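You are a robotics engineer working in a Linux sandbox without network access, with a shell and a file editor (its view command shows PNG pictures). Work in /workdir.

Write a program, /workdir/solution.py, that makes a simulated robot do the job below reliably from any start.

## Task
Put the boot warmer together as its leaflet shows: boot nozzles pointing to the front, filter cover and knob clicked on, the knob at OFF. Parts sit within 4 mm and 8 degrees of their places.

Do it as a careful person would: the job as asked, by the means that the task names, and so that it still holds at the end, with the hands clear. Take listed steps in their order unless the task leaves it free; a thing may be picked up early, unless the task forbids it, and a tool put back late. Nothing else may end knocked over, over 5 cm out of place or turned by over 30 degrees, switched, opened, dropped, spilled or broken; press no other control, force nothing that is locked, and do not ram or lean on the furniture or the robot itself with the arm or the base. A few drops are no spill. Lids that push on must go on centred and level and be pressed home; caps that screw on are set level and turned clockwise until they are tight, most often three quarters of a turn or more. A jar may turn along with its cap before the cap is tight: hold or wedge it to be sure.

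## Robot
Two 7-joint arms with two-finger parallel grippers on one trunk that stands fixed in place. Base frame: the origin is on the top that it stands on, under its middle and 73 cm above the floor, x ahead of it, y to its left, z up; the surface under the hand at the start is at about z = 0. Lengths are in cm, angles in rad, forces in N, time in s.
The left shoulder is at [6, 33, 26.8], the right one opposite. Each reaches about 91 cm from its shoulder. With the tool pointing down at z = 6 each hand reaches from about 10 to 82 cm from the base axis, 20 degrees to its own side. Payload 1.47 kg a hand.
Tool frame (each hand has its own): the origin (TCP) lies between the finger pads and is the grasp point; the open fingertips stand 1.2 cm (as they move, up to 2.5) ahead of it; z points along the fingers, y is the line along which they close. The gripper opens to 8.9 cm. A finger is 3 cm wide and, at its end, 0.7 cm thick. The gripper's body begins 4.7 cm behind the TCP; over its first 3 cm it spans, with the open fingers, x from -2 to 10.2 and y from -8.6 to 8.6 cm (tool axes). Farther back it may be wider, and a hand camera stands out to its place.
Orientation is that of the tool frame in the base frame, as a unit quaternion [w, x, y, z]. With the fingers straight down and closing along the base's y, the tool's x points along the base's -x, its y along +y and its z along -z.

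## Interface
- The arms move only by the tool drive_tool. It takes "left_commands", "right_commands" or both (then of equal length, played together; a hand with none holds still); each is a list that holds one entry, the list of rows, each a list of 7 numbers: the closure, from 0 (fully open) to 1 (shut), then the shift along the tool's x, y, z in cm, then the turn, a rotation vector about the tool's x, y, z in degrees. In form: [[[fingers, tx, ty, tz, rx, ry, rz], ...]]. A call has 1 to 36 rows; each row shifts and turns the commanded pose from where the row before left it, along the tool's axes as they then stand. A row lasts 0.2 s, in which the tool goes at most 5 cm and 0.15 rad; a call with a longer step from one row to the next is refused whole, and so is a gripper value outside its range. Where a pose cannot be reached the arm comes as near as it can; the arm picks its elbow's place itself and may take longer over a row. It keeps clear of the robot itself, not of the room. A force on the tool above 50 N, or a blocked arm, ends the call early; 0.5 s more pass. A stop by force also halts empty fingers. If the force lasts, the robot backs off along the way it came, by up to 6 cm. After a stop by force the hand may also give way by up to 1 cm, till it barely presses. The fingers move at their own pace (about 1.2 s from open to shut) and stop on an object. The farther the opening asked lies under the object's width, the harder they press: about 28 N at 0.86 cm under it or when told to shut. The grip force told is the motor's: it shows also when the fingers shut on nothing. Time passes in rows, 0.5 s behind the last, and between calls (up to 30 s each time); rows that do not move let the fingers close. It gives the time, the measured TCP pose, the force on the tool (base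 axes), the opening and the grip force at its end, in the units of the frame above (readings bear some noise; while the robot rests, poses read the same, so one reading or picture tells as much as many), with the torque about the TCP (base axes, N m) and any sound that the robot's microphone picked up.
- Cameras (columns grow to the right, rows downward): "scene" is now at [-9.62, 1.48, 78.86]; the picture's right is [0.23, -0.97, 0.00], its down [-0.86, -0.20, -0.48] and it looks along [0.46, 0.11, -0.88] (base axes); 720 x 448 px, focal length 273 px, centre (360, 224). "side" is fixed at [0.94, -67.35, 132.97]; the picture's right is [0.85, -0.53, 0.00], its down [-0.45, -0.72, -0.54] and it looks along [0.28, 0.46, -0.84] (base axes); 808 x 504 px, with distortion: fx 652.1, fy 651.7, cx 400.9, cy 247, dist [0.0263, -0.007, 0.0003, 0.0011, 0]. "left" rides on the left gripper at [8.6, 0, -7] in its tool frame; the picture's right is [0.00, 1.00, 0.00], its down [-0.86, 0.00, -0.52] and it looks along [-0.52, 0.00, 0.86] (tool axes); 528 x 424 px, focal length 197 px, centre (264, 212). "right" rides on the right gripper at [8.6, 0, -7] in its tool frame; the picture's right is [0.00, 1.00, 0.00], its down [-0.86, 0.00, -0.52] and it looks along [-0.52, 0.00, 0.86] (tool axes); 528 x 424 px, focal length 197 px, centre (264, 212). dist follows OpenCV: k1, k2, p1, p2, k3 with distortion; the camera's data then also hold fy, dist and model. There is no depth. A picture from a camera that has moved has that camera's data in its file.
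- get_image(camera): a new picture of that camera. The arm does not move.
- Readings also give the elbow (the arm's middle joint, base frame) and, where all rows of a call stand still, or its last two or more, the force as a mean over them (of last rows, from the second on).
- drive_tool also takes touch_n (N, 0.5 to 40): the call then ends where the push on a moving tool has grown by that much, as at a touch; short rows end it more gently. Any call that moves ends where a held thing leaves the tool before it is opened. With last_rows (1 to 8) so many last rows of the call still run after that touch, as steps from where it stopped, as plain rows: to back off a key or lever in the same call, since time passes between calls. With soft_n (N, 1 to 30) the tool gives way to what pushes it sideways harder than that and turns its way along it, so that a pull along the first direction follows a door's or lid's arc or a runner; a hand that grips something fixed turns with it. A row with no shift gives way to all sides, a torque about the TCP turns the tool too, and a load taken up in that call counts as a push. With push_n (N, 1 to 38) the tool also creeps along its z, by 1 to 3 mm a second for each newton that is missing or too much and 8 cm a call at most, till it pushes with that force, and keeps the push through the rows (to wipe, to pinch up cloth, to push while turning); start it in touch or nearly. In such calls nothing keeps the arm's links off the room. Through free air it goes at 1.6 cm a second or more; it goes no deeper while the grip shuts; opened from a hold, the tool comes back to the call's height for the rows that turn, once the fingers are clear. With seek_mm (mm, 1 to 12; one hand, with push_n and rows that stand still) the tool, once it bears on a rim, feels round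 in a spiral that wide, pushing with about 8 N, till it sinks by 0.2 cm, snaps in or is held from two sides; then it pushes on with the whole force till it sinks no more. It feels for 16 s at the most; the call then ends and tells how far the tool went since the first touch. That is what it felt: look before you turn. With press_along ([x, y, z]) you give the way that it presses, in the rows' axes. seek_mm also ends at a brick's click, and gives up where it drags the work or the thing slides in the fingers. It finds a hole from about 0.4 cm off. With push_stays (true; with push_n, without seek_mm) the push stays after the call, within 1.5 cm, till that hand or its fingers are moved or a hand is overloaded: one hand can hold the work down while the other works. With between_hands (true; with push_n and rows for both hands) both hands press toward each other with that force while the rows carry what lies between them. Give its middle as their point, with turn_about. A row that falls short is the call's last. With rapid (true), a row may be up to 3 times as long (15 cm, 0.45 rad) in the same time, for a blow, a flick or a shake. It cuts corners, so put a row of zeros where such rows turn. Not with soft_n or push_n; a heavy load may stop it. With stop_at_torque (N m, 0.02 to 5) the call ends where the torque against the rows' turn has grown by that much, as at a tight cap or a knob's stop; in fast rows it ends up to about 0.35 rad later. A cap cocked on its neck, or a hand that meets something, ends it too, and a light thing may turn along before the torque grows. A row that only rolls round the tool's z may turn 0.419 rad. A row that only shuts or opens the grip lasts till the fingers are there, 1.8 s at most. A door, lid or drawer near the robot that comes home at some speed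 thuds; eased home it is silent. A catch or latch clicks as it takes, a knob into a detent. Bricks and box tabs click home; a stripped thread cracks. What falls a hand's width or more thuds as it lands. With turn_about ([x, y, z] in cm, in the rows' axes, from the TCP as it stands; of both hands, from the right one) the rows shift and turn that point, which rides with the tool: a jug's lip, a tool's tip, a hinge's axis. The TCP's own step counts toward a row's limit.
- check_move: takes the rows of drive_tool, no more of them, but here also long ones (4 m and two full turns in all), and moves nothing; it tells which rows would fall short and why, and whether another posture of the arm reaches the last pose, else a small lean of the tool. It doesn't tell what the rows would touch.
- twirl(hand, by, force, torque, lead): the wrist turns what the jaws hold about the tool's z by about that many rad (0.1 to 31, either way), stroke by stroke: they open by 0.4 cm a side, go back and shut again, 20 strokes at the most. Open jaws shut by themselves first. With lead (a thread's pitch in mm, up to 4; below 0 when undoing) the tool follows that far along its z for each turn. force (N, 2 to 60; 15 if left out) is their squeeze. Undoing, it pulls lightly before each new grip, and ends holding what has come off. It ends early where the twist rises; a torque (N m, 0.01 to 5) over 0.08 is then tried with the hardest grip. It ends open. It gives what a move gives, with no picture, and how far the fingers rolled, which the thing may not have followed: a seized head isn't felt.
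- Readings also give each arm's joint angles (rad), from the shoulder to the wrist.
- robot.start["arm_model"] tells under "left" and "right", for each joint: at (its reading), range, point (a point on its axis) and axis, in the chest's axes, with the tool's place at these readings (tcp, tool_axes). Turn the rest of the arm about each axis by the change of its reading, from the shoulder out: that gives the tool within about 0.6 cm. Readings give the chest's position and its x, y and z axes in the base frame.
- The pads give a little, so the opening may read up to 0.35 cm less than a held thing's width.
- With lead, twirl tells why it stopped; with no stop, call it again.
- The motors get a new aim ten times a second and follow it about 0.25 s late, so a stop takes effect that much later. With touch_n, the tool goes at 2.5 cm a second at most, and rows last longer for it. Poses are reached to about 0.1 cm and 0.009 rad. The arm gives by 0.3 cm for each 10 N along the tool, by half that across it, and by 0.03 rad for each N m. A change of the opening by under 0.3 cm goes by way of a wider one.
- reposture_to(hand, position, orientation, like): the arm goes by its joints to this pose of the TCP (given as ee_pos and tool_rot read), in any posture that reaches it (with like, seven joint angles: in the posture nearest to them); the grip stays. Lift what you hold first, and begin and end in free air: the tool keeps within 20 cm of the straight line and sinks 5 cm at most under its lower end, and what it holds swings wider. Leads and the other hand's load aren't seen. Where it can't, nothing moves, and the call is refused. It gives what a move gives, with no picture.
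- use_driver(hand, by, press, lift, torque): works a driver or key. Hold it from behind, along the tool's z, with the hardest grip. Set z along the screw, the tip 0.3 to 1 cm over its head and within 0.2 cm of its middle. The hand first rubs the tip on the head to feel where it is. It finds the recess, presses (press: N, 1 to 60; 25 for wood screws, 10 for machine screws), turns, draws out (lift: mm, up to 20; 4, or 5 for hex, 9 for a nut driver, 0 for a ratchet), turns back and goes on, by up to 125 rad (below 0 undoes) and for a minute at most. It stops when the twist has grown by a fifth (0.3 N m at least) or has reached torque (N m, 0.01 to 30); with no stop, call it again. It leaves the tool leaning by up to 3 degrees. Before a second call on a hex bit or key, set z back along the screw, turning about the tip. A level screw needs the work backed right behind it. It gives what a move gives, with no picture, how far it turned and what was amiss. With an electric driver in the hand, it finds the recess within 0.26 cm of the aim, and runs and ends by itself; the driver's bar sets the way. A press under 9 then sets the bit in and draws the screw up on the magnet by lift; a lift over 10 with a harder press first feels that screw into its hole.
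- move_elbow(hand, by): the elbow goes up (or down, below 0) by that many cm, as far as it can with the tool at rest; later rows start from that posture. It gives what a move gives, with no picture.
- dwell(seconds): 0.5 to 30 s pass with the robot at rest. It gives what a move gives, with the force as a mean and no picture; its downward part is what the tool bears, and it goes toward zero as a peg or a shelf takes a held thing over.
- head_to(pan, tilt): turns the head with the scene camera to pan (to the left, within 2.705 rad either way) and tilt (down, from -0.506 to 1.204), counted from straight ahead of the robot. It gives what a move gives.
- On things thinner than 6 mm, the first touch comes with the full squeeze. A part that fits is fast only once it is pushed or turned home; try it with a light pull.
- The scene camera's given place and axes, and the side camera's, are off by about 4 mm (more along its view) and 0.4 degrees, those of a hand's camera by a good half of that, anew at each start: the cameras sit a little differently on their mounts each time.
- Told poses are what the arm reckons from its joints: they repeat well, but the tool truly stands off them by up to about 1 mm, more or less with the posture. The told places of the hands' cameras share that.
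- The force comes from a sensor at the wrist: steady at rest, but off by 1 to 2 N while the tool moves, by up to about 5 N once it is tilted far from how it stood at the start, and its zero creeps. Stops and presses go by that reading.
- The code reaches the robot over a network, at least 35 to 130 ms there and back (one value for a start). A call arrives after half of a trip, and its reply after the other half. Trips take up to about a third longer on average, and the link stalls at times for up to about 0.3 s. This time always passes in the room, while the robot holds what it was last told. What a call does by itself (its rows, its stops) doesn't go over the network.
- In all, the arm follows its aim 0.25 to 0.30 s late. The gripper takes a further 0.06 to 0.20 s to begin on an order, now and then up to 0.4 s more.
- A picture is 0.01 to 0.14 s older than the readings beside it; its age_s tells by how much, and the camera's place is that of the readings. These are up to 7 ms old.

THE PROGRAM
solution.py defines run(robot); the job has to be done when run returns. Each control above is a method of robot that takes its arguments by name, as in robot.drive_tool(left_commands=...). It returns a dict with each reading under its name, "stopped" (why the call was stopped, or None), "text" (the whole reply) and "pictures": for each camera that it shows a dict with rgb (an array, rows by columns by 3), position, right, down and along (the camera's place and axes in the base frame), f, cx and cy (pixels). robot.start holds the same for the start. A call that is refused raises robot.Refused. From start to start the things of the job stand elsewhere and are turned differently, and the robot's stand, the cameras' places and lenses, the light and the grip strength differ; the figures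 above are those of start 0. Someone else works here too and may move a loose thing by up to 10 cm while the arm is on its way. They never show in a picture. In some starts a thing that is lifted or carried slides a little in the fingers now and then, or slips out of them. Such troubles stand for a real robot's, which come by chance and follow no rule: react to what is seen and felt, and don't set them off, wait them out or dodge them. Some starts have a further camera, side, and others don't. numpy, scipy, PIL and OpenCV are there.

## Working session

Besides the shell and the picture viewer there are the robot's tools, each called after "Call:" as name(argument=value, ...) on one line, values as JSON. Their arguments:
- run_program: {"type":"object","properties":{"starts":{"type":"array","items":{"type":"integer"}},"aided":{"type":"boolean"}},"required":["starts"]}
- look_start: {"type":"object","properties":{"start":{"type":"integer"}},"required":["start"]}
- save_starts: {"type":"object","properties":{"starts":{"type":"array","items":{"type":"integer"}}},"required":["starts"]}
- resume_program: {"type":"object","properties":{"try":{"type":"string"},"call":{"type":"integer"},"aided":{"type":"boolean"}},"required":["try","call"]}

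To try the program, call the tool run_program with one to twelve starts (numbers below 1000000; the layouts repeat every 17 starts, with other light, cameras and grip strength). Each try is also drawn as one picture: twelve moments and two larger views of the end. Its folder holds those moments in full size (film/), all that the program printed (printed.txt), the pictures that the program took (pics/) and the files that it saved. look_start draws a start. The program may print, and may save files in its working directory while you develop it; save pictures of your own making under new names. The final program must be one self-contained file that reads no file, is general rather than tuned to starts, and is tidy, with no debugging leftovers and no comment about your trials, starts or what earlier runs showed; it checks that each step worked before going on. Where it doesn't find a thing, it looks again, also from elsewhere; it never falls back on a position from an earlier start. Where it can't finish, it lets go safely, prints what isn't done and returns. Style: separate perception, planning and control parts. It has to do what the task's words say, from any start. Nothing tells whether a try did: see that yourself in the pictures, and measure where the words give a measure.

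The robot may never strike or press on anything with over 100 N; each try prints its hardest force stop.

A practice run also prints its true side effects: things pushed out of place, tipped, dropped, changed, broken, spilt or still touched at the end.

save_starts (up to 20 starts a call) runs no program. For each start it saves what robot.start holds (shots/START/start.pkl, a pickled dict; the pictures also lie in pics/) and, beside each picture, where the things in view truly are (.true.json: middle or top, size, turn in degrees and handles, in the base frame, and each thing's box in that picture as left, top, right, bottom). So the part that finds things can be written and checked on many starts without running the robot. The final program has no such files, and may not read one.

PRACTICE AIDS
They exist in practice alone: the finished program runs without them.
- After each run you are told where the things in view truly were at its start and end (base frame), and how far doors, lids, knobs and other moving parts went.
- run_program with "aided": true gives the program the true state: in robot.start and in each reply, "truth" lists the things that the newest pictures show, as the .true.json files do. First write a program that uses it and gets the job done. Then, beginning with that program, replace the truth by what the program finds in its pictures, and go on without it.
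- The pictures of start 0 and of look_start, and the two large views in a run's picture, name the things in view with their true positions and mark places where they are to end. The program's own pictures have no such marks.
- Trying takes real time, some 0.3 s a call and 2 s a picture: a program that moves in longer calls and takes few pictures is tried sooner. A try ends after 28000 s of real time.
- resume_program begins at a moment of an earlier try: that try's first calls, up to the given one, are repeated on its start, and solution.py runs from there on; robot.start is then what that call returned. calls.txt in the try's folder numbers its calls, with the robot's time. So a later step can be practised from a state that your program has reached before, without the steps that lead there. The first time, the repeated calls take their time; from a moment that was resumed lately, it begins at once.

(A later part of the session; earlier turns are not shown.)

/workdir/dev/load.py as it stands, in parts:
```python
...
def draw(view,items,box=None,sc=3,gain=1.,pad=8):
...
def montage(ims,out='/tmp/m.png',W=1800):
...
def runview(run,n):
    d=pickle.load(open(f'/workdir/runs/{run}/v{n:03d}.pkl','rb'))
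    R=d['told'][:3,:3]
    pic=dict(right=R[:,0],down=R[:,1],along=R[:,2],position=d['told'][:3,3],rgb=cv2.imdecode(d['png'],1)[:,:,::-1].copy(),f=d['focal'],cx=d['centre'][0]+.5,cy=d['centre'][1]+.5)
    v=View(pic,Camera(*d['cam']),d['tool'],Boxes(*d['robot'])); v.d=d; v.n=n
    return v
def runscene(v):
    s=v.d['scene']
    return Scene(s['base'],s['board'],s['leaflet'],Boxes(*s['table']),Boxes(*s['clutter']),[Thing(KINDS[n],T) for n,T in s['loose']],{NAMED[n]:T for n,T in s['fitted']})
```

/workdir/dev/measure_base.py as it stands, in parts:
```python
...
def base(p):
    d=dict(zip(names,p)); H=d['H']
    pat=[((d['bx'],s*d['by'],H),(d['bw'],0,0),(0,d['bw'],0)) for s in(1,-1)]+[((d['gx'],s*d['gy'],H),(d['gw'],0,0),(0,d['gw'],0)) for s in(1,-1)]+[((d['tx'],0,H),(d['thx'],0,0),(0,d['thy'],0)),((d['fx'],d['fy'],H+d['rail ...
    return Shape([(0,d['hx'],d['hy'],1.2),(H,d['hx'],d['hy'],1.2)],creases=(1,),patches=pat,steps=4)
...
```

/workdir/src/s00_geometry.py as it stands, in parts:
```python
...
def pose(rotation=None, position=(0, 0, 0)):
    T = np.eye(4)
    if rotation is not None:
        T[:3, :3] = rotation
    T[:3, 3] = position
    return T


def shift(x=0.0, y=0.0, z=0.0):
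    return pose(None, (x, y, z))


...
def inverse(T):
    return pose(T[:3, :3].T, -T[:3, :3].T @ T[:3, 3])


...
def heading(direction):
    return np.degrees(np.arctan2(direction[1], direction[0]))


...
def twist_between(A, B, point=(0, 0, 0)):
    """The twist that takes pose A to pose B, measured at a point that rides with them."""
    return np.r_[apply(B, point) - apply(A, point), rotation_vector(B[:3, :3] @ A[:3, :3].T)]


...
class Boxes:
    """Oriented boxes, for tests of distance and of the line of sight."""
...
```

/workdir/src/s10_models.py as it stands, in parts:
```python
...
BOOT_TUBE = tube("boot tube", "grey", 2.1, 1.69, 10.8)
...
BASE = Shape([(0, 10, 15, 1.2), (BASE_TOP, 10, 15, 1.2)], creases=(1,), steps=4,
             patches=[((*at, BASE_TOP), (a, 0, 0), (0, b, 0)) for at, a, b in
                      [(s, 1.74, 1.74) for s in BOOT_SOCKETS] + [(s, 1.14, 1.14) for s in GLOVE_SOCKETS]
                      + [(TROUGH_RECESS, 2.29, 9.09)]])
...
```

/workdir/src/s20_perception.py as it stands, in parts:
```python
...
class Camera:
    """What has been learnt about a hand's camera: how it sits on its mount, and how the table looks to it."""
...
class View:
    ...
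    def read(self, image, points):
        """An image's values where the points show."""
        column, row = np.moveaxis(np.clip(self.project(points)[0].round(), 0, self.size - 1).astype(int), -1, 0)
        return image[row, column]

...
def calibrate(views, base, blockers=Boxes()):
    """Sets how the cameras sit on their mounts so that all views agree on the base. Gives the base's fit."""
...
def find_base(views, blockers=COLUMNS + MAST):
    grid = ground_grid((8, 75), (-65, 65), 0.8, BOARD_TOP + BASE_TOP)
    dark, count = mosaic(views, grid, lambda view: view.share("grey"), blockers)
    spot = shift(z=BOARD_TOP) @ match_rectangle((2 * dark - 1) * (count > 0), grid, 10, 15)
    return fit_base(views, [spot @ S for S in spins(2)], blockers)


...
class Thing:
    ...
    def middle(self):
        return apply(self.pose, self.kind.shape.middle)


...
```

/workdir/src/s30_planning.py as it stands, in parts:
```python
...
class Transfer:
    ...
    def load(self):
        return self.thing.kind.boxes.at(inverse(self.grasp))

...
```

```bash
cd /workdir; cat > /tmp/a.py <<'E'
exec(open('/workdir/dev/load.py').read())
ims=[]
for n in (75,76,107,108,109,110):
    v=runview('012_start17',n); sc=runscene(v)
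    if v.d['held']: T=v.tool@inverse(v.d['held'][1]); 
    else: T=min([t for t in sc.loose if t.kind is BOOT_TUBE],key=lambda t:t.middle[2]).pose
    ims.append(draw(v,[(BOOT_TUBE.shape,T,Boxes())],sc=4 if n<108 else 3,pad=30))
    print(n,[t for t in v.d['truth'] if t['name']=='boot tube'])
montage(ims)
E
python /tmp/a.py | cut -c1-600
```

```text
75 [{'name': 'boot tube', 'centre': [27.4, 54.3, 2.1], 'size': [4.2, 4.2, 10.8], 'yaw': 139.0, 'tilt': 90, 'foot_top_z': [0.0, 4.2]}, {'name': 'boot tube', 'centre': [41.0, -3.1, 11.4], 'size': [4.2, 4.2, 10.8], 'yaw': 91.0, 'tilt': 0, 'foot_top_z': [6.0, 16.8]}, {'name': 'boot tube', 'centre': [41.0, 7.3, 11.4], 'size': [4.2, 4.2, 10.8], 'yaw': -90.0, 'tilt': 0, 'foot_top_z': [6.0, 16.8]}, {'name': 'boot tube', 'centre': [41.0, 7.3, 20.0], 'size': [4.2, 4.2, 10.8], 'yaw': -90.0, 'tilt': 0, 'foot_top_z': [14.6, 25.4]}]
76 [{'name': 'boot tube', 'centre': [27.4, 54.3, 2.1], 'size': [4.2, 4.2, 10.8], 'yaw': 139.0, 'tilt': 90, 'foot_top_z': [0.0, 4.2]}, {'name': 'boot tube', 'centre': [41.0, -3.1, 11.4], 'size': [4.2, 4.2, 10.8], 'yaw': 91.0, 'tilt': 0, 'foot_top_z': [6.0, 16.8]}, {'name': 'boot tube', 'centre': [41.0, 7.3, 11.4], 'size': [4.2, 4.2, 10.8], 'yaw': -90.0, 'tilt': 0, 'foot_top_z': [6.0, 16.8]}, {'name': 'boot tube', 'centre': [41.0, 7.3, 20.0], 'size': [4.2, 4.2, 10.8], 'yaw': -90.0, 'tilt': 0, 'foot_top_z': [14.6, 25.4]}]
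107 [{'name': 'boot tube', 'centre': [27.4, 54.3, 2.1], 'size': [4.2, 4.2, 10.8], 'yaw': 139.0, 'tilt': 90, 'foot_top_z': [0.0, 4.2]}, {'name': 'boot tube', 'centre': [41.0, -3.1, 11.4], 'size': [4.2, 4.2, 10.8], 'yaw': 91.0, 'tilt': 0, 'foot_top_z': [6.0, 16.8]}, {'name': 'boot tube', 'centre': [41.0, 7.3, 11.4], 'size': [4.2, 4.2, 10.8], 'yaw': -90.0, 'tilt': 0, 'foot_top_z': [6.0, 16.8]}, {'name': 'boot tube', 'centre': [41.0, 7.3, 20.0], 'size': [4.2, 4.2, 10.8], 'yaw': -90.0, 'tilt': 0, 'foot_top_z': [14.6, 25.4]}]
108 [{'name': 'boot tube', 'centre': [27.4, 54.3, 2.1], 'size': [4.2, 4.2, 10.8], 'yaw': 139.0, 'tilt': 90, 'foot_top_z': [0.0, 4.2]}, {'name': 'boot tube', 'centre': [41.0, -3.1, 11.4], 'size': [4.2, 4.2, 10.8], 'yaw': 91.0, 'tilt': 0, 'foot_top_z': [6.0, 16.8]}, {'name': 'boot tube', 'centre': [41.0, 7.3, 11.4], 'size': [4.2, 4.2, 10.8], 'yaw': -90.0, 'tilt': 0, 'foot_top_z': [6.0, 16.8]}, {'name': 'boot tube', 'centre': [41.0, 7.3, 20.0], 'size': [4.2, 4.2, 10.8], 'yaw': -90.0, 'tilt': 0, 'foot_top_z': [14.6, 25.4]}]
109 [{'name': 'boot tube', 'centre': [41.2, -3.5, 24.4], 'size': [4.2, 4.2, 10.8], 'yaw': 0.0, 'tilt': 3, 'foot_top_z': [18.9, 29.9]}, {'name': 'boot tube', 'centre': [41.0, -3.1, 11.4], 'size': [4.2, 4.2, 10.8], 'yaw': 91.0, 'tilt': 0, 'foot_top_z': [6.0, 16.8]}, {'name': 'boot tube', 'centre': [41.0, 7.3, 11.4], 'size': [4.2, 4.2, 10.8], 'yaw': -90.0, 'tilt': 0, 'foot_top_z': [6.0, 16.8]}, {'name': 'boot tube', 'centre': [41.0, 7.3, 20.0], 'size': [4.2, 4.2, 10.8], 'yaw': -90.0, 'tilt': 0, 'foot_top_z': [14.6, 25.4]}]
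110 [{'name': 'boot tube', 'centre': [41.1, -3.9, 25.3], 'size': [4.2, 4.2, 10.8], 'yaw': 0.0, 'tilt': 8, 'foot_top_z': [19.7, 31.0]}, {'name': 'boot tube', 'centre': [41.0, -3.1, 11.4], 'size': [4.2, 4.2, 10.8], 'yaw': 91.0, 'tilt': 0, 'foot_top_z': [6.0, 16.8]}, {'name': 'boot tube', 'centre': [41.0, 7.3, 11.4], 'size': [4.2, 4.2, 10.8], 'yaw': -90.0, 'tilt': 0, 'foot_top_z': [6.0, 16.8]}, {'name': 'boot tube', 'centre': [41.0, 7.3, 20.0], 'size': [4.2, 4.2, 10.8], 'yaw': -90.0, 'tilt': 0, 'foot_top_z': [14.6, 25.4]}]
```

View /tmp/m.png

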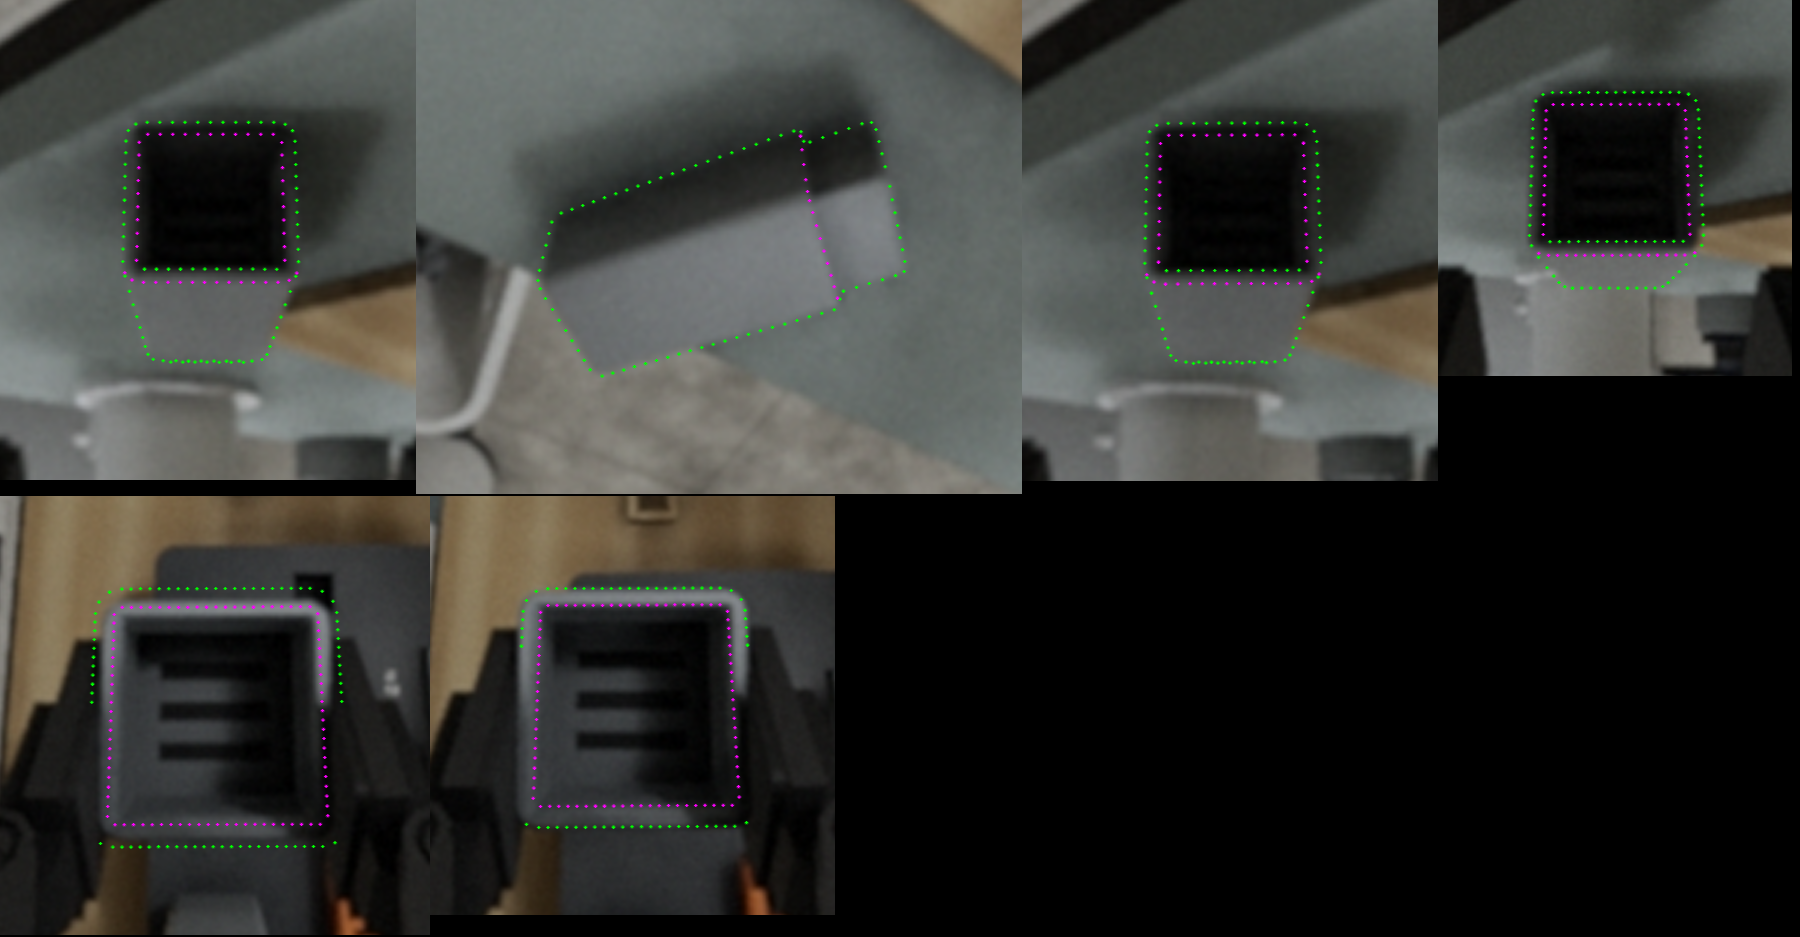

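```bash
cd /workdir; grep -v "repos" runs/012_start19/log.txt | cut -c1-200 | sed -n '1,62p'
```

```text
  polish drip trough v0,1,2,3 at [ 26.4 -25.    2.4] q 0.51 n 1234 moved [0.11 1.08] 
  polish boot nozzle v0,1,2,3 at [ 37.6 -36.7   4.7] q 0.65 n 484 moved [0.1  0.66] 
  polish boot nozzle v0,1,2,3 at [37.3 40.9  4.7] q 0.51 n 489 moved [0.23 1.89] 
  polish filter cover v0,1,2,3 at [26.8 23.3  2.3] q 0.41 n 472 moved [0.4 1.8] 
  polish timer knob v0,1,2,3 at [ 26.3 -38.9   2.2] q 0.49 n 220 moved [ 0.09 14.06] 
  polish boot tube v0,1,2,3 at [48.  23.5  6.6] q 0.34 n 587 moved [0.12 2.02] 
  polish air filter v0,1,2,3 at [26.8 36.4  3.7] q 0.39 n 391 moved [0.47 3.01] 
  polish boot tube v0,1,2,3 at [ 37.9 -45.3   5.4] q 0.59 n 472 moved [0.26 8.45] 
  polish glove tube v0,1,2,3 at [ 19.1 -23.7   4.8] q 0.40 n 370 moved [ 0.12 12.19] 
  polish boot tube v0,1,2,3 at [57.1 34.   5.4] q 0.33 n 470 moved [0.22 5.47] 
  polish glove tube v0,1,2,3 at [50.3 14.4  6. ] q 0.21 n 500 moved [  0.21 178.55] 
  polish boot tube v0,1,2,3 at [19.  -8.7  5.4] q 0.32 n 669 moved [0.33 1.92] 
  polish boot tube v0,1,2,3 at [19.  -8.7  5.4] q 0.32 n 669 moved [  0.47 179.32] 
  polish glove tube v0,1,2,3 at [50.  15.1  6. ] q 0.28 n 512 moved [0.6  7.07] 
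  find_parts v0,1,2,3 149s thorough False wanted 14 left ['glove paddle', 'glove paddle', 'glove tube', 'boot tube']
  polish glove tube v0,1,2,3 at [50.3 14.4  6. ] q 0.21 n 500 moved [  0.21 178.55] 
  polish boot tube v0,1,2,3 at [19.  -8.7  5.4] q 0.32 n 669 moved [0.33 1.92] 
  polish boot tube v0,1,2,3 at [19.  -8.7  5.4] q 0.32 n 669 moved [  0.47 179.32] 
  polish glove tube v0,1,2,3 at [50.  15.1  6. ] q 0.28 n 512 moved [0.6  7.07] 
  find_parts v0,1,2,3 71s thorough False wanted 4 left ['glove paddle', 'glove paddle', 'glove tube', 'boot tube']
  polish glove tube v0,1,2,3 at [50.3 14.4  6. ] q 0.21 n 500 moved [  0.21 178.55] 
  polish boot tube v0,1,2,3 at [19.  -8.7  5.4] q 0.32 n 669 moved [0.33 1.92] 
  polish boot tube v0,1,2,3 at [19.  -8.7  5.4] q 0.32 n 669 moved [  0.47 179.32] 
  polish glove tube v0,1,2,3 at [50.  15.1  6. ] q 0.28 n 512 moved [0.6  7.07] 
  find_parts v0,1,2,3 106s thorough True wanted 4 left ['glove paddle', 'glove paddle', 'glove tube', 'boot tube']
PLAN air filter #52 15s: DETOUR right air filter [26.8 36.4  3.7] cost 5.2 w 1.4 slant 15/15 pt [0.  0.  4.6] goal [ 59.6 -34.2   0. ] back False
  polish air filter v20 at [27.2 36.2  3.7] q 0.79 n 45 moved [0.44 0.4 ] err [-0.2  -0.25  0.  ] yaw -0/0 tilt 0.0/0
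  missing v20 [('boot nozzle', array([37.3, 40.9,  4.7]))]
RECOVER #58 the boot nozzle isn't as it was [37.28 40.86  4.68]
INSPECT [37.28 40.86  4.68]
  base v21,22,23 q 0.38 n 407 at [33.72  1.73  1.17] 0.30 []
  polish boot nozzle v21,22,23 at [37.2 40.8  4.7] q 0.34 n 309 moved [0.07 0.07] err [-0.77 -0.19  0.  ] yaw -0/0 tilt 0.0/0
  polish air filter v21,22,23 at [27.2 37.2  3.7] q 0.46 n 436 moved [0.97 0.13] err [-0.19  0.71 -0.01] yaw -0/0 tilt 0.0/0
  polish glove tube v21,22,23 at [18.  25.6  4.8] q 0.23 n 100 moved [  0.4  177.99] err [-32.64  11.02  -1.2 ] yaw -12/181 tilt 0.0/0
  polish glove tube v21,22,23 at [17.9 25.6  4.8] q 0.24 n 102 moved [0.06 2.07] err [-32.68  11.02  -1.2 ] yaw 73/181 tilt 0.0/0
  polish glove tube v21,22,23 at [18.  25.6  4.8] q 0.23 n 100 moved [  0.32 179.08] err [-32.57  11.05  -1.2 ] yaw 171/181 tilt 0.0/0
  polish glove tube v21,22,23 at [19.2 27.2  4.8] q 0.22 n 150 moved [ 1.02 14.28] err [-31.43  12.64  -1.2 ] yaw 90/181 tilt 0.0/0
  polish glove tube v21,22,23 at [19.3 27.3  5.8] q 0.26 n 140 moved [0.09 6.42] err [-31.29  12.69  -0.21] yaw 41/181 tilt 0.9/0
  find_parts v21,22,23 3s thorough False wanted 4 left ['glove paddle', 'glove paddle', 'glove tube', 'boot tube']
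  polish glove tube v21,22,23 at [18.  25.6  4.8] q 0.23 n 100 moved [  0.4  177.99] err [-32.64  11.02  -1.2 ] yaw -12/181 tilt 0.0/0
  polish glove tube v21,22,23 at [17.9 25.6  4.8] q 0.24 n 102 moved [0.06 2.07] err [-32.68  11.02  -1.2 ] yaw 73/181 tilt 0.0/0
  polish glove tube v21,22,23 at [18.  25.6  4.8] q 0.23 n 100 moved [  0.32 179.08] err [-32.57  11.05  -1.2 ] yaw 171/181 tilt 0.0/0
  polish glove tube v21,22,23 at [19.2 27.2  4.8] q 0.22 n 150 moved [ 1.02 14.28] err [-31.43  12.64  -1.2 ] yaw 90/181 tilt 0.0/0
  polish glove tube v21,22,23 at [19.3 27.3  5.8] q 0.26 n 140 moved [0.09 6.42] err [-31.29  12.69  -0.21] yaw 41/181 tilt 0.9/0
  find_parts v21,22,23 4s thorough False wanted 4 left ['glove paddle', 'glove paddle', 'glove tube', 'boot tube']
  polish glove paddle v21,22,23 at [15.6 25.1  2.5] q 0.13 n 95 moved [ 0.39 19.17] err [-1.64 -0.57 -2.34] yaw 116/207 tilt 72.1/0
  polish glove tube v21,22,23 at [15.6 25.1  1.5] q 0.23 n 68 moved [ 1.71 18.36] err [-35.    10.53  -4.5 ] yaw 19/181 tilt 90.0/0
  polish glove tube v21,22,23 at [18.  25.6  4.8] q 0.23 n 100 moved [  0.4  177.99] err [-32.64  11.02  -1.2 ] yaw -12/181 tilt 0.0/0
  polish glove tube v21,22,23 at [17.6 26.3  4.8] q 0.20 n 103 moved [ 0.78 20.3 ] err [-33.02  11.7   -1.2 ] yaw -52/181 tilt 0.0/0
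  polish glove tube v21,22,23 at [17.5 26.3  4.8] q 0.21 n 105 moved [ 0.72 21.61] err [-33.08  11.68  -1.2 ] yaw 41/181 tilt 0.0/0
  polish glove tube v21,22,23 at [17.6 26.3  4.8] q 0.20 n 103 moved [ 0.78 20.3 ] err [-33.02  11.7   -1.2 ] yaw -142/181 tilt 0.0/0
  polish glove tube v21,22,23 at [17.6 26.3  4.8] q 0.20 n 103 moved [ 0.78 20.3 ] err [-33.02  11.7   -1.2 ] yaw 128/181 tilt 0.0/0
  polish glove tube v21,22,23 at [17.7 26.3  4.8] q 0.20 n 100 moved [  0.8 162. ] err [-32.9   11.72  -1.2 ] yaw -58/181 tilt 0.0/0
  polish glove tube v21,22,23 at [17.7 26.3  4.8] q 0.20 n 101 moved [  0.76 162.  ] err [-32.93  11.69  -1.2 ] yaw -148/181 tilt 0.0/0
  polish glove tube v21,22,23 at [17.7 26.3  4.8] q 0.20 n 101 moved [  0.76 162.  ] err [-32.93  11.69  -1.2 ] yaw 32/181 tilt 0.0/0
  polish glove tube v21,22,23 at [17.7 26.3  4.8] q 0.20 n 100 moved [  0.8 162. ] err [-32.9   11.72  -1.2 ] yaw 122/181 tilt 0.0/0
  polish glove tube v21,22,23 at [17.9 25.6  4.8] q 0.24 n 102 moved [0.06 2.07] err [-32.68  11.02  -1.2 ] yaw 73/181 tilt 0.0/0
  polish glove tube v21,22,23 at [18.  25.6  4.8] q 0.23 n 100 moved [  0.32 179.08] err [-32.57  11.05  -1.2 ] yaw 171/181 tilt 0.0/0
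  polish glove paddle v21,22,23 at [18.  26.1  4.8] q 0.24 n 76 moved [ 0.98 20.43] err [ 0.8   0.4  -0.05] yaw -52/207 tilt 180.0/0
  polish glove paddle v21,22,23 at [18.  26.1  4.8] q 0.24 n 76 moved [ 0.98 20.43] err [ 0.8   0.4  -0.05] yaw 128/207 tilt 180.0/0
  polish glove paddle v21,22,23 at [15.3 24.9  4.7] q 0.14 n 69 moved [ 1.95 76.25] err [-1.91 -0.8  -0.05] yaw 134/207 tilt 0.0/0
  polish glove tube v21,22,23 at [16.3 24.6  4.8] q 0.14 n 92 moved [ 0.57 40.38] err [-34.35  10.03  -1.2 ] yaw -143/181 tilt 0.0/0
```

```bash
cd /workdir; n=$(grep -n "PLAN left boot nozzle" runs/012_start32/log.txt | head -1 | cut -d: -f1); cut -c1-250 runs/012_start32/log.txt | sed -n "$n,+62p"
```

```text
PLAN left boot nozzle #214 4s: right boot nozzle [ 38.  -47.    4.7] cost 0.7 w 4.6 slant 0/0 pt [0.1 0.  4.7] goal [40.5 -2.6 23.2] back False
  polish boot nozzle v54 at [ 37.9 -47.    4.7] q 0.74 n 123 moved [0.06 0.33] err [-0.1   0.03  0.  ] yaw 0/0 tilt 0.0/0
  polish boot nozzle v54,55 at [ 37.9 -47.    4.7] q 0.77 n 286 moved [0.02 0.09] err [-0.1   0.02  0.02] yaw 0/0 tilt 0.1/0
    #220 t457 r touch_n=6 [ 39.87 -46.91   7.59] F [ 0.4 -0.6  0.9] gap 6.01  
  grip gap 4.6 F [ 0.3 -0.3  0.8]
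    repos r err 9.1 from [-0.77 -0.31  1.29  1.75  0.3   1.48  0.46] to [ 0.71 -0.06  0.01  1.77  0.01  1.44  0.7 ]
  held boot nozzle v56 q 0.69 n 239 in tool [ 0.09  0.01 -0.13] [ 0.1  0.  -0.4] err [-0.01  0.06  0.18] yaw 1/1 tilt 0.4/0
  base v56 q 0.78 n 184 at [33.91 -7.92  1.22] 0.73 [[34.0, -7.9, 5.3]]
  standing boot tube v56 q 0.56 n 78 moved [ 0.01  0.07 -0.  ] [0.1 0.  0.3] err [-0.08  0.01  0.02] yaw -89/0 tilt 0.1/0
  insert: home [40.54 -2.59 29.51]
    #227 t471 r touch_n=5 [40.54 -2.63 32.33] F [0.8 0.  0. ] gap 4.6  
    #228 t475 r touch_n=5 [40.58 -2.59 29.6 ] F [ 0.8 -0.4  0.7] gap 4.6  TOUCH
    #229 t476 r touch_n=10 [40.57 -2.58 29.6 ] F [ 0.2 -0.6  1.3] gap 4.6  TOUCH
  inserted True
  base v57 q 0.77 n 173 at [33.94 -7.93  1.22] 0.79 [[34.0, -7.9, 5.3]]
  standing boot nozzle v57 q 0.72 n 123 moved [-0.07 -0.03  0.01] [ 0.2 -0.6  0.1] err [-0.11  0.06  0.03] yaw 1/0 tilt 0.7/0
  misfit left boot nozzle 0.17
PLAN right boot nozzle #232 3s: left boot nozzle [37.9 31.   4.7] cost 0.7 w 4.6 slant 0/0 pt [0.1 0.  4.7] goal [ 40.7 -13.1  23.2] back False
    repos r err 22.0 from [-0.17 -0.87 -0.59  2.07 -0.45  1.83  0.53] to [-1.24 -0.62 -0.02  2.1  -0.02  1.67 -0.04]
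    repos l err 8.3 from [-0.59 -0.48  0.61  2.54  0.31  1.03 -0.2 ] to [ 0.06 -0.4   0.    2.56 -0.    0.98  0.07]
  polish boot nozzle v58 at [37.9 31.   4.7] q 0.74 n 123 moved [0.06 0.05] err [-0.14 -0.02  0.  ] yaw -0/0 tilt 0.0/0
  polish boot nozzle v58,59 at [37.9 31.   4.7] q 0.74 n 289 moved [0.02 0.12] err [-0.14 -0.01  0.02] yaw 0/0 tilt 0.1/0
    #241 t500 l touch_n=6 [39.94 30.97  7.65] F [-0.2  0.7  0. ] gap 5.96  
  grip gap 4.6 F [-0.3  0.5  0.4]
  held boot nozzle v60 q 0.69 n 235 in tool [ 0.03 -0.   -0.15] [-0.2 -0.4  0. ] err [-0.01  0.02  0.14] yaw 1/1 tilt 0.7/1
  base v60 q 0.76 n 179 at [33.94 -7.95  1.23] 0.62 [[34.0, -7.9, 5.3]]
  standing boot tube v60 q 0.57 n 70 moved [-0.01  0.09 -0.  ] [-0.1  0.2  0.2] err [-0.08  0.02  0.01] yaw 91/-89 tilt 0.3/0
  insert: home [ 40.7  -13.08  29.5 ]
    #247 t512 l touch_n=5 [ 40.68 -13.12  32.42] F [-0.1  0.6 -0.3] gap 4.6  
    #248 t516 l touch_n=5 [ 40.75 -13.12  29.65] F [-0.3  0.6  0.3] gap 4.6  TOUCH
    #249 t518 l touch_n=10 [ 40.74 -13.11  29.65] F [-0.7  1.1  0.4] gap 4.6  TOUCH
  inserted True
  base v61 q 0.75 n 156 at [33.97 -7.94  1.23] 0.62 [[34.0, -7.9, 5.3]]
  standing boot nozzle v61 q 0.69 n 123 moved [-0.05 -0.06  0.01] [-0.1 -0.4  0.1] err [-0.08 -0.04  0.01] yaw 1/1 tilt 0.4/0
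  misfit right boot nozzle 0.13
PLAN left glove tube #252 2s: right glove tube [17.  19.9  4.8] cost 0.8 w 3.0 slant 15/15 pt [0.  0.  7.2] goal [34.8  4.3  6. ] back False
    repos l err 14.5 from [-0.49 -0.73 -0.45  2.08 -0.3   1.73  0.33] to [-1.24 -0.62 -0.03  2.1  -0.02  1.67 -0.04]
RECOVER #257 the right hand didn't get through: out of reach None
INSPECT [21.04 19.73  0.  ]
    repos r err 29.5 from [-1.03 -1.04  1.83  1.78  0.92  1.44 -1.07] to [ 1.2  -0.02  0.13  2.29 -0.19  0.54 -2.71]
  base v62,63,64 q 0.69 n 424 at [34.05 -7.95  1.21] 0.70 [[34.0, -7.9, 5.3]]
  polish glove tube v62,63,64 at [17.1 19.9  4.8] q 0.55 n 332 moved [0.09 3.23] err [-0.09 -0.05  0.01] yaw 26/-64 tilt 0.1/0
PLAN left glove tube #266 4s: right glove tube [17.1 19.9  4.8] cost 0.7 w 3.0 slant 15/15 pt [0.  0.  7.2] goal [34.9  4.3  6. ] back False
RECOVER #269 the right hand didn't get through: out of reach None
INSPECT [20.44 21.09  0.  ]
    repos r err 35.2 from [ 0.35 -1.18 -0.64  2.01 -0.69  2.1   0.9 ] to [-1.24 -0.62 -0.03  2.1  -0.01  1.67 -0.04]
    repos l err 20.8 from [ 0.4  -1.07  0.7   2.8   0.26  1.39 -1.4 ] to [ 1.18 -0.82  0.02  2.8  -0.26  1.39 -0.83]
  base v65,66,67 q 0.61 n 367 at [34.09 -7.91  1.21] 0.83 [[34.0, -7.9, 5.3]]
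  polish glove tube v65,66,67 at [17.2 19.9  4.8] q 0.55 n 323 moved [0.1  1.51] err [-0.04  0.05  0.02] yaw 25/-64 tilt 0.1/0
PLAN left glove tube #278 2s: right glove tube [17.2 19.9  4.8] cost 0.7 w 3.0 slant 15/15 pt [0.  0.  7.2] goal [34.9  4.3  6. ] back False
    repos l err 21.4 from [-0.19 -0.86 -0.58  2.06 -0.44  1.82  0.51] to [-1.24 -0.62 -0.03  2.1  -0.01  1.67 -0.04]
RECOVER #283 the right hand didn't get through: out of reach None
INSPECT [20.74 20.23  0.  ]
    repos r err 86.0 from [-1.05 -1.07  1.6   1.44  1.13  1.86  0.26] to [-1.26 -0.62 -0.01  2.1  -0.01  1.67 -0.05]
    repos l err 20.7 from [ 0.39 -1.04  0.72  2.78  0.27  1.38 -1.39] to [ 1.18 -0.78  0.02  2.77 -0.26  1.37 -0.82]
    repos l err 10.8 from [ 0.29 -1.18  0.31  2.92  0.39  1.36  1.92] to [ 0.61 -1.13  0.04  2.93  0.12  1.28  2.17]
  base v68,69,70 q 0.62 n 395 at [34.1  -7.91  1.22] 0.87 [[34.0, -7.9, 5.3]]
  polish glove tube v68,69,70 at [17.2 19.9  4.8] q 0.50 n 341 moved [0.04 0.81] err [-0.03  0.02  0.03] yaw 26/-64 tilt 0.1/0
PLAN left glove tube #294 7s: right glove tube [17.2 19.9  4.8] cost 0.7 w 3.0 slant 15/15 pt [0.  0.  7.2] goal [34.9  4.3  6. ] back False
    repos l err 33.9 from [ 0.3  -1.14 -0.64  2.01 -0.66  2.07  0.87] to [-1.24 -0.62 -0.03  2.1  -0.01  1.67 -0.04]
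RECOVER #299 the right hand didn't get through: out of reach None
INSPECT [20.96 19.9   0.  ]
    repos r err 19.6 from [-1.55 -0.49  2.61  1.86  0.26  1.12 -0.6 ] to [ 1.15 -0.01  0.19  2.28 -0.18  0.55 -2.72]
```

```bash
cd /workdir; n=$(grep -n "RECOVER #299" runs/012_start32/log.txt | head -1 | cut -d: -f1); cut -c1-330 runs/012_start32/log.txt | sed -n "$n,+75p" | grep -v polish | head -64; grep -n "INSPECT\|PLAN" runs/012_start32/log.txt | head -0; sed -n '1,12p' runs/012_start32/calls.txt | cut -c1-200
```

```text
RECOVER #299 the right hand didn't get through: out of reach None
INSPECT [20.96 19.9   0.  ]
    repos r err 19.6 from [-1.55 -0.49  2.61  1.86  0.26  1.12 -0.6 ] to [ 1.15 -0.01  0.19  2.28 -0.18  0.55 -2.72]
  base v71,72,73 q 0.66 n 417 at [34.06 -7.95  1.22] 0.78 [[34.0, -7.9, 5.3]]
PLAN left glove tube #308 2s: right glove tube [17.1 19.9  4.8] cost 0.7 w 3.0 slant 15/15 pt [0.  0.  7.2] goal [34.9  4.3  6. ] back False
RECOVER #311 the right hand didn't get through: out of reach None
INSPECT [20.44 21.06  0.  ]
    repos r err 33.2 from [ 0.27 -1.13 -0.64  2.02 -0.65  2.05  0.84] to [-1.24 -0.62 -0.03  2.1  -0.02  1.67 -0.04]
    repos l err 21.0 from [ 0.4  -1.08  0.71  2.8   0.27  1.4  -1.4 ] to [ 1.19 -0.82  0.02  2.8  -0.26  1.39 -0.83]
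  base v74,75,76 q 0.61 n 373 at [34.11 -7.93  1.22] 0.88 [[34.0, -7.9, 5.3]]
PLAN left glove tube #320 7s: right glove tube [17.2 19.9  4.8] cost 0.7 w 3.0 slant 15/15 pt [0.  0.  7.2] goal [34.9  4.3  6. ] back False
    repos l err 21.5 from [-0.18 -0.86 -0.57  2.06 -0.44  1.83  0.52] to [-1.24 -0.62 -0.03  2.1  -0.02  1.66 -0.04]
RECOVER #325 the right hand didn't get through: out of reach None
INSPECT [20.86 20.2   0.  ]
    repos r err 29.3 from [-1.02 -1.04  1.84  1.8   0.93  1.43 -1.02] to [ 1.2  -0.01  0.14  2.28 -0.2   0.54 -2.7 ]
  base v77,78,79 q 0.67 n 406 at [34.06 -7.95  1.21] 0.81 [[34.0, -7.9, 5.3]]
PLAN left glove tube #334 3s: right glove tube [17.1 19.9  4.8] cost 0.7 w 3.0 slant 15/15 pt [0.  0.  7.2] goal [34.9  4.3  6. ] back False
RECOVER #337 the right hand didn't get through: out of reach None
INSPECT [20.43 21.1   0.  ]
    repos r err 35.8 from [ 0.38 -1.19 -0.63  2.   -0.7   2.13  0.92] to [-1.24 -0.62 -0.03  2.09 -0.02  1.67 -0.04]
    repos l err 20.8 from [ 0.4  -1.07  0.69  2.79  0.26  1.4  -1.4 ] to [ 1.18 -0.82  0.02  2.8  -0.26  1.4  -0.83]
  base v80,81,82 q 0.63 n 385 at [34.08 -7.9   1.25] 0.76 [[34.0, -7.9, 5.3]]
PLAN left glove tube #346 2s: right glove tube [17.2 20.   4.8] cost 0.7 w 3.0 slant 15/15 pt [0.  0.  7.2] goal [34.9  4.3  6.1] back False
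    repos l err 21.5 from [-0.18 -0.86 -0.57  2.06 -0.44  1.83  0.52] to [-1.24 -0.62 -0.03  2.1  -0.02  1.66 -0.04]
RECOVER #351 the right hand didn't get through: out of reach None
INSPECT [20.68 20.09  0.  ]
    repos r err 85.8 from [-1.04 -1.06  1.59  1.45  1.13  1.86  0.26] to [-1.24 -0.62 -0.03  2.09 -0.02  1.67 -0.04]
    repos l err 20.6 from [ 0.39 -1.03  0.72  2.77  0.27  1.38 -1.39] to [ 1.19 -0.78  0.02  2.77 -0.26  1.37 -0.82]
    repos l err 10.9 from [ 0.29 -1.17  0.3   2.92  0.39  1.36  1.91] to [ 0.62 -1.13  0.04  2.93  0.12  1.28  2.18]
  base v83,84,85 q 0.63 n 400 at [34.09 -7.9   1.23] 0.87 [[34.0, -7.9, 5.3]]
PLAN left glove tube #362 2s: right glove tube [17.2 19.9  4.8] cost 0.7 w 3.0 slant 15/15 pt [0.  0.  7.2] goal [34.9  4.3  6. ] back False
    repos l err 34.0 from [ 0.31 -1.14 -0.64  2.01 -0.67  2.08  0.86] to [-1.24 -0.62 -0.02  2.09 -0.02  1.67 -0.04]
RECOVER #367 the right hand didn't get through: out of reach None
INSPECT [21.2  20.42  0.  ]
    repos r err 28.6 from [-1.09 -1.02  1.87  1.76  0.88  1.41 -1.16] to [ 1.19  0.    0.14  2.26 -0.19  0.55 -2.71]
  base v86,87,88 q 0.69 n 411 at [34.05 -7.97  1.21] 0.69 [[34.0, -7.9, 5.3]]
PLAN left glove tube #376 2s: right glove tube [17.1 19.9  4.8] cost 0.7 w 3.0 slant 15/15 pt [0.  0.  7.2] goal [34.9  4.2  6. ] back False
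RECOVER #379 the right hand didn't get through: out of reach None
INSPECT [20.47 21.1   0.  ]
    repos r err 36.0 from [ 0.38 -1.2  -0.63  2.01 -0.7   2.13  0.93] to [-1.24 -0.62 -0.02  2.1  -0.02  1.67 -0.04]
    repos l err 20.8 from [ 0.4  -1.07  0.69  2.8   0.26  1.39 -1.4 ] to [ 1.17 -0.83  0.02  2.8  -0.26  1.39 -0.84]
  base v89,90,91 q 0.60 n 392 at [34.12 -7.92  1.22] 0.90 [[34.0, -7.9, 5.3]]
PLAN left glove tube #388 3s: right glove tube [17.2 19.9  4.8] cost 0.7 w 3.0 slant 15/15 pt [0.  0.  7.2] goal [34.9  4.3  6. ] back False
    repos l err 21.4 from [-0.19 -0.86 -0.57  2.06 -0.44  1.82  0.52] to [-1.24 -0.62 -0.03  2.1  -0.01  1.67 -0.04]
RECOVER #393 the right hand didn't get through: out of reach None
INSPECT [20.78 20.25  0.  ]
    repos r err 85.8 from [-1.04 -1.06  1.59  1.44  1.13  1.86  0.26] to [-1.24 -0.62 -0.03  2.1  -0.01  1.67 -0.04]
    repos l err 20.6 from [ 0.37 -1.03  0.72  2.77  0.27  1.38 -1.4 ] to [ 1.18 -0.78  0.02  2.77 -0.26  1.37 -0.83]
    repos l err 11.1 from [ 0.27 -1.18  0.31  2.91  0.4   1.36  1.89] to [ 0.61 -1.12  0.04  2.93  0.13  1.28  2.16]
  base v92,93,94 q 0.66 n 395 at [34.08 -7.92  1.23] 0.86 [[34.0, -7.9, 5.3]]
PLAN left glove tube #404 1s: right glove tube [17.2 19.9  4.8] cost 0.7 w 3.0 slant 15/15 pt [0.  0.  7.2] goal [34.9  4.3  6. ] back False
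    repos l err 33.9 from [ 0.3  -1.15 -0.63  2.01 -0.66  2.08  0.87] to [-1.24 -0.62 -0.03  2.1  -0.01  1.67 -0.04]
    repos r err 86.4 from [-1.02 -1.06  1.65  1.5   1.13  1.79  0.24] to [-1.18 -0.96  0.88  2.08  0.81  1.94  0.79]
    #412 t927 r  [ 36.79 -18.72  32.62] F [ 0.6 -0.8  0.9] gap 4.84 thud stopped (right hand): the force on the tool passed its limit at 50 N (the readings are from after the stop); the commanded pose is now the measured on
      text: ['stops so far: 1, the hardest at 50 N']
1 7.7 s drive_tool
2 9.5 s reposture_to
3 15.3 s drive_tool
4 16.7 s reposture_to
5 16.7 s get_image
6 18.9 s drive_tool
7 20.5 s reposture_to
8 20.5 s get_image
9 22.5 s drive_tool
10 24.2 s reposture_to
11 24.2 s get_image
12 28.3 s drive_tool
```

```bash
cd /workdir; cat > /tmp/a.py <<'E'
exec(open('/workdir/dev/load.py').read())
run='012_start19'
V=[runview(run,n) for n in range(21)]
sc=runscene(V[20]); print(sc.base[:3,3],heading(sc.base[:3,0]), sc.board[:3,3])
cams={}
for v in V:
    v.camera=cams.setdefault(v.d['side'],Camera(pose(),v.camera.table))
for n in (20,21,22,30,40):
    v=runview(run,n); print(n,v.d['side'],twist_between(pose(),v.camera.correction)*[1,1,1,57,57,57])
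near=V[:6]
b=find_base(near); print('find_base',b.pose[:3,3],heading(b.pose[:3,0]),b.quality)
close=V[6:10]+V[13:17]
ims=[draw(v,[(BASE,b.pose,Boxes())],sc=2,pad=10) for v in close]
c=calibrate(close,b.pose); print('calib',c.pose[:3,3],heading(c.pose[:3,0]),c.quality,[twist_between(pose(),k.correction)*[1,1,1,57,57,57] for k in cams.values()])
montage(ims)
E
python /tmp/a.py | cut -c1-600
```

```text
[33.8   1.73  1.16] 0.07868398001070785 [37.56  1.74  0.04]
20 right [ 0.    0.26 -0.16 -0.19  0.02  0.04]
21 left [-0.04  0.07 -0.09  0.02 -0.02 -0.03]
22 left [-0.04  0.07 -0.09  0.02 -0.02 -0.03]
30 right [ 0.    0.26 -0.16 -0.19  0.02  0.04]
40 right [ 0.    0.26 -0.16 -0.19  0.02  0.04]Traceback (most recent call last):
  File "/tmp/a.py", line 11, in <module>
    b=find_base(near); print('find_base',b.pose[:3,3],heading(b.pose[:3,0]),b.quality)
  File "/workdir/src/s20_perception.py", line 305, in find_base
    dark, count = mosaic(views, grid, lambda view: view.share("grey"), blockers)
                  ~~~~~~^^^^^^^^^^^^^^^^^^^^^^^^^^^^^^^^^^^^^^^^^^^^^^^^^^^^^^^^
  File "/workdir/src/s20_perception.py", line 126, in mosaic
    total[seen] += view.read(image_of(view), flat[seen])
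                             ~~~~~~~~^^^^^^
  File "/workdir/src/s20_perception.py", line 305, in <lambda>
    dark, count = mosaic(views, grid, lambda view: view.share("grey"), blockers)
                                                   ~~~~~~~~~~^^^^^^^^
  File "/workdir/src/s20_perception.py", line 100, in share
    return sum(self.shares[name] * np.float32(1 / 255) for name in colours)
  File "/workdir/src/s20_perception.py", line 100, in <genexpr>
    return sum(self.shares[name] * np.float32(1 / 255) for name in colours)
               ^^^^^^^^^^^
    val = self.func(instance)
  File "/workdir/src/s20_perception.py", line 93, in shares
    total = sum(self.likeness(name) for name in names) + 0.02
            ~~~^^^^^^^^^^^^^^^^^^^^^^^^^^^^^^^^^^^^^^^
  File "/workdir/src/s20_perception.py", line 93, in <genexpr>
    total = sum(self.likeness(name) for name in names) + 0.02
                ~~~~~~~~~~~~~^^^^^^
  File "/workdir/src/s20_perception.py", line 97, in likeness
    return self.likenesses[colour] * np.float32(1 / 255)
           ^^^^^^^^^^^^^^^
    val = self.func(instance)
  File "/workdir/src/s20_perception.py", line 81, in likenesses
    channels = cv2.split(shades(image) - self.camera.table.astype(np.float32))
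                                         ^^^^^^^^^^^^^^^^^^^^^^^^
AttributeError: 'NoneType' object has no attribute 'astype'
```

View /tmp/m.png

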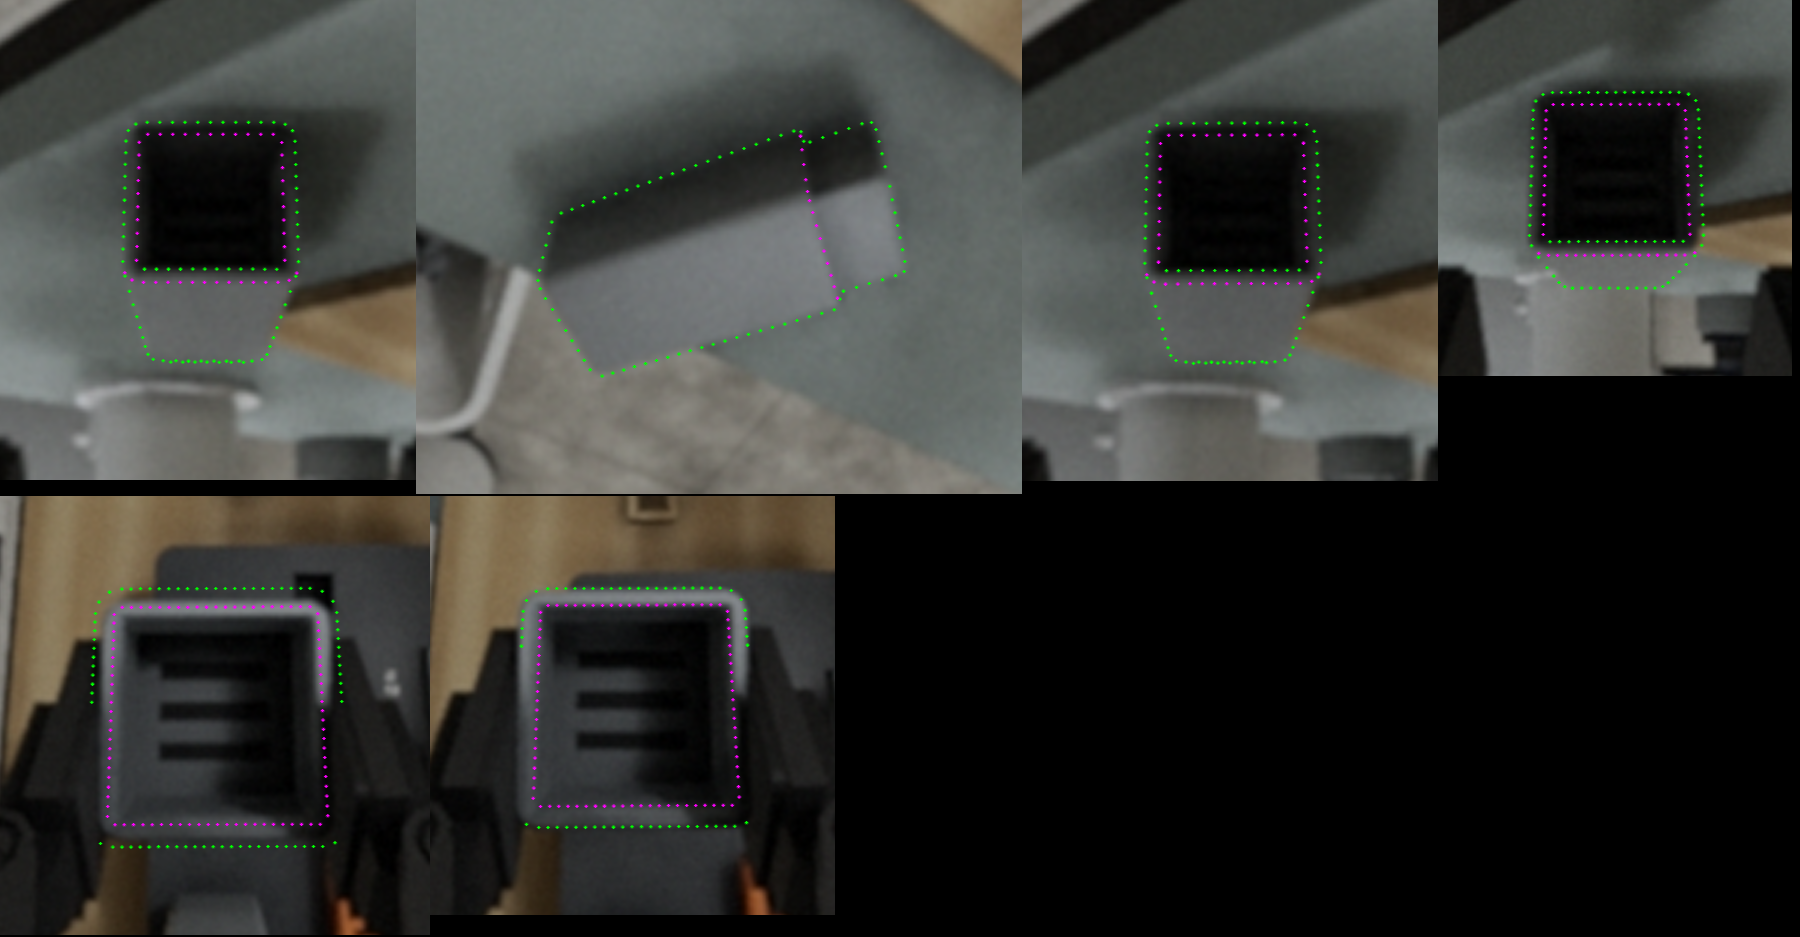

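```bash
cd /workdir; cat >> dev/load.py <<'E'
def survey_views(run,count=20):
    V=[runview(run,n) for n in range(count)]; cams={}
    for v in V[::-1]: v.camera=cams.setdefault(v.d['side'],Camera(pose(),v.camera.table))
    return V,cams
E
cat > /tmp/a.py <<'E'
exec(open('/workdir/dev/load.py').read())
run='012_start19'
V,cams=survey_views(run)
near=V[:6]
b=find_base(near); print('find_base',b.pose[:3,3],heading(b.pose[:3,0]),b.quality)
close=V[6:10]+V[13:17]
ims=[draw(v,[(BASE,shift(34.4,2,1.2),Boxes())],sc=2,pad=10) for v in close]
c=calibrate(close,b.pose); print('calib',c.pose[:3,3],heading(c.pose[:3,0]),c.quality,[twist_between(pose(),k.correction)*[1,1,1,57,57,57] for k in cams.values()])
for k in cams.values(): k.correction=pose()
c=calibrate(close,shift(34.4,2,1.2)); print('calib',c.pose[:3,3],heading(c.pose[:3,0]),c.quality,[twist_between(pose(),k.correction)*[1,1,1,57,57,57] for k in cams.values()])
montage(ims)
E
python /tmp/a.py | cut -c1-600
```

```text
find_base [33.72  1.84  0.85] -0.018406017712637918 0.4358959835081177
calib [33.8   1.73  1.16] 0.0786839800107227 0.2529652696953909 [array([-0.04,  0.07, -0.09,  0.02, -0.02, -0.03]), array([ 0.  ,  0.26, -0.16, -0.19,  0.02,  0.04])]
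calib [34.39  2.07  1.18] 0.052780222940211445 0.6098522651417456 [array([-0.06, -0.27, -0.2 ,  0.21, -0.07, -0.1 ]), array([ 0.13, -0.01, -0.26, -0.05,  0.1 ,  0.1 ])]
```

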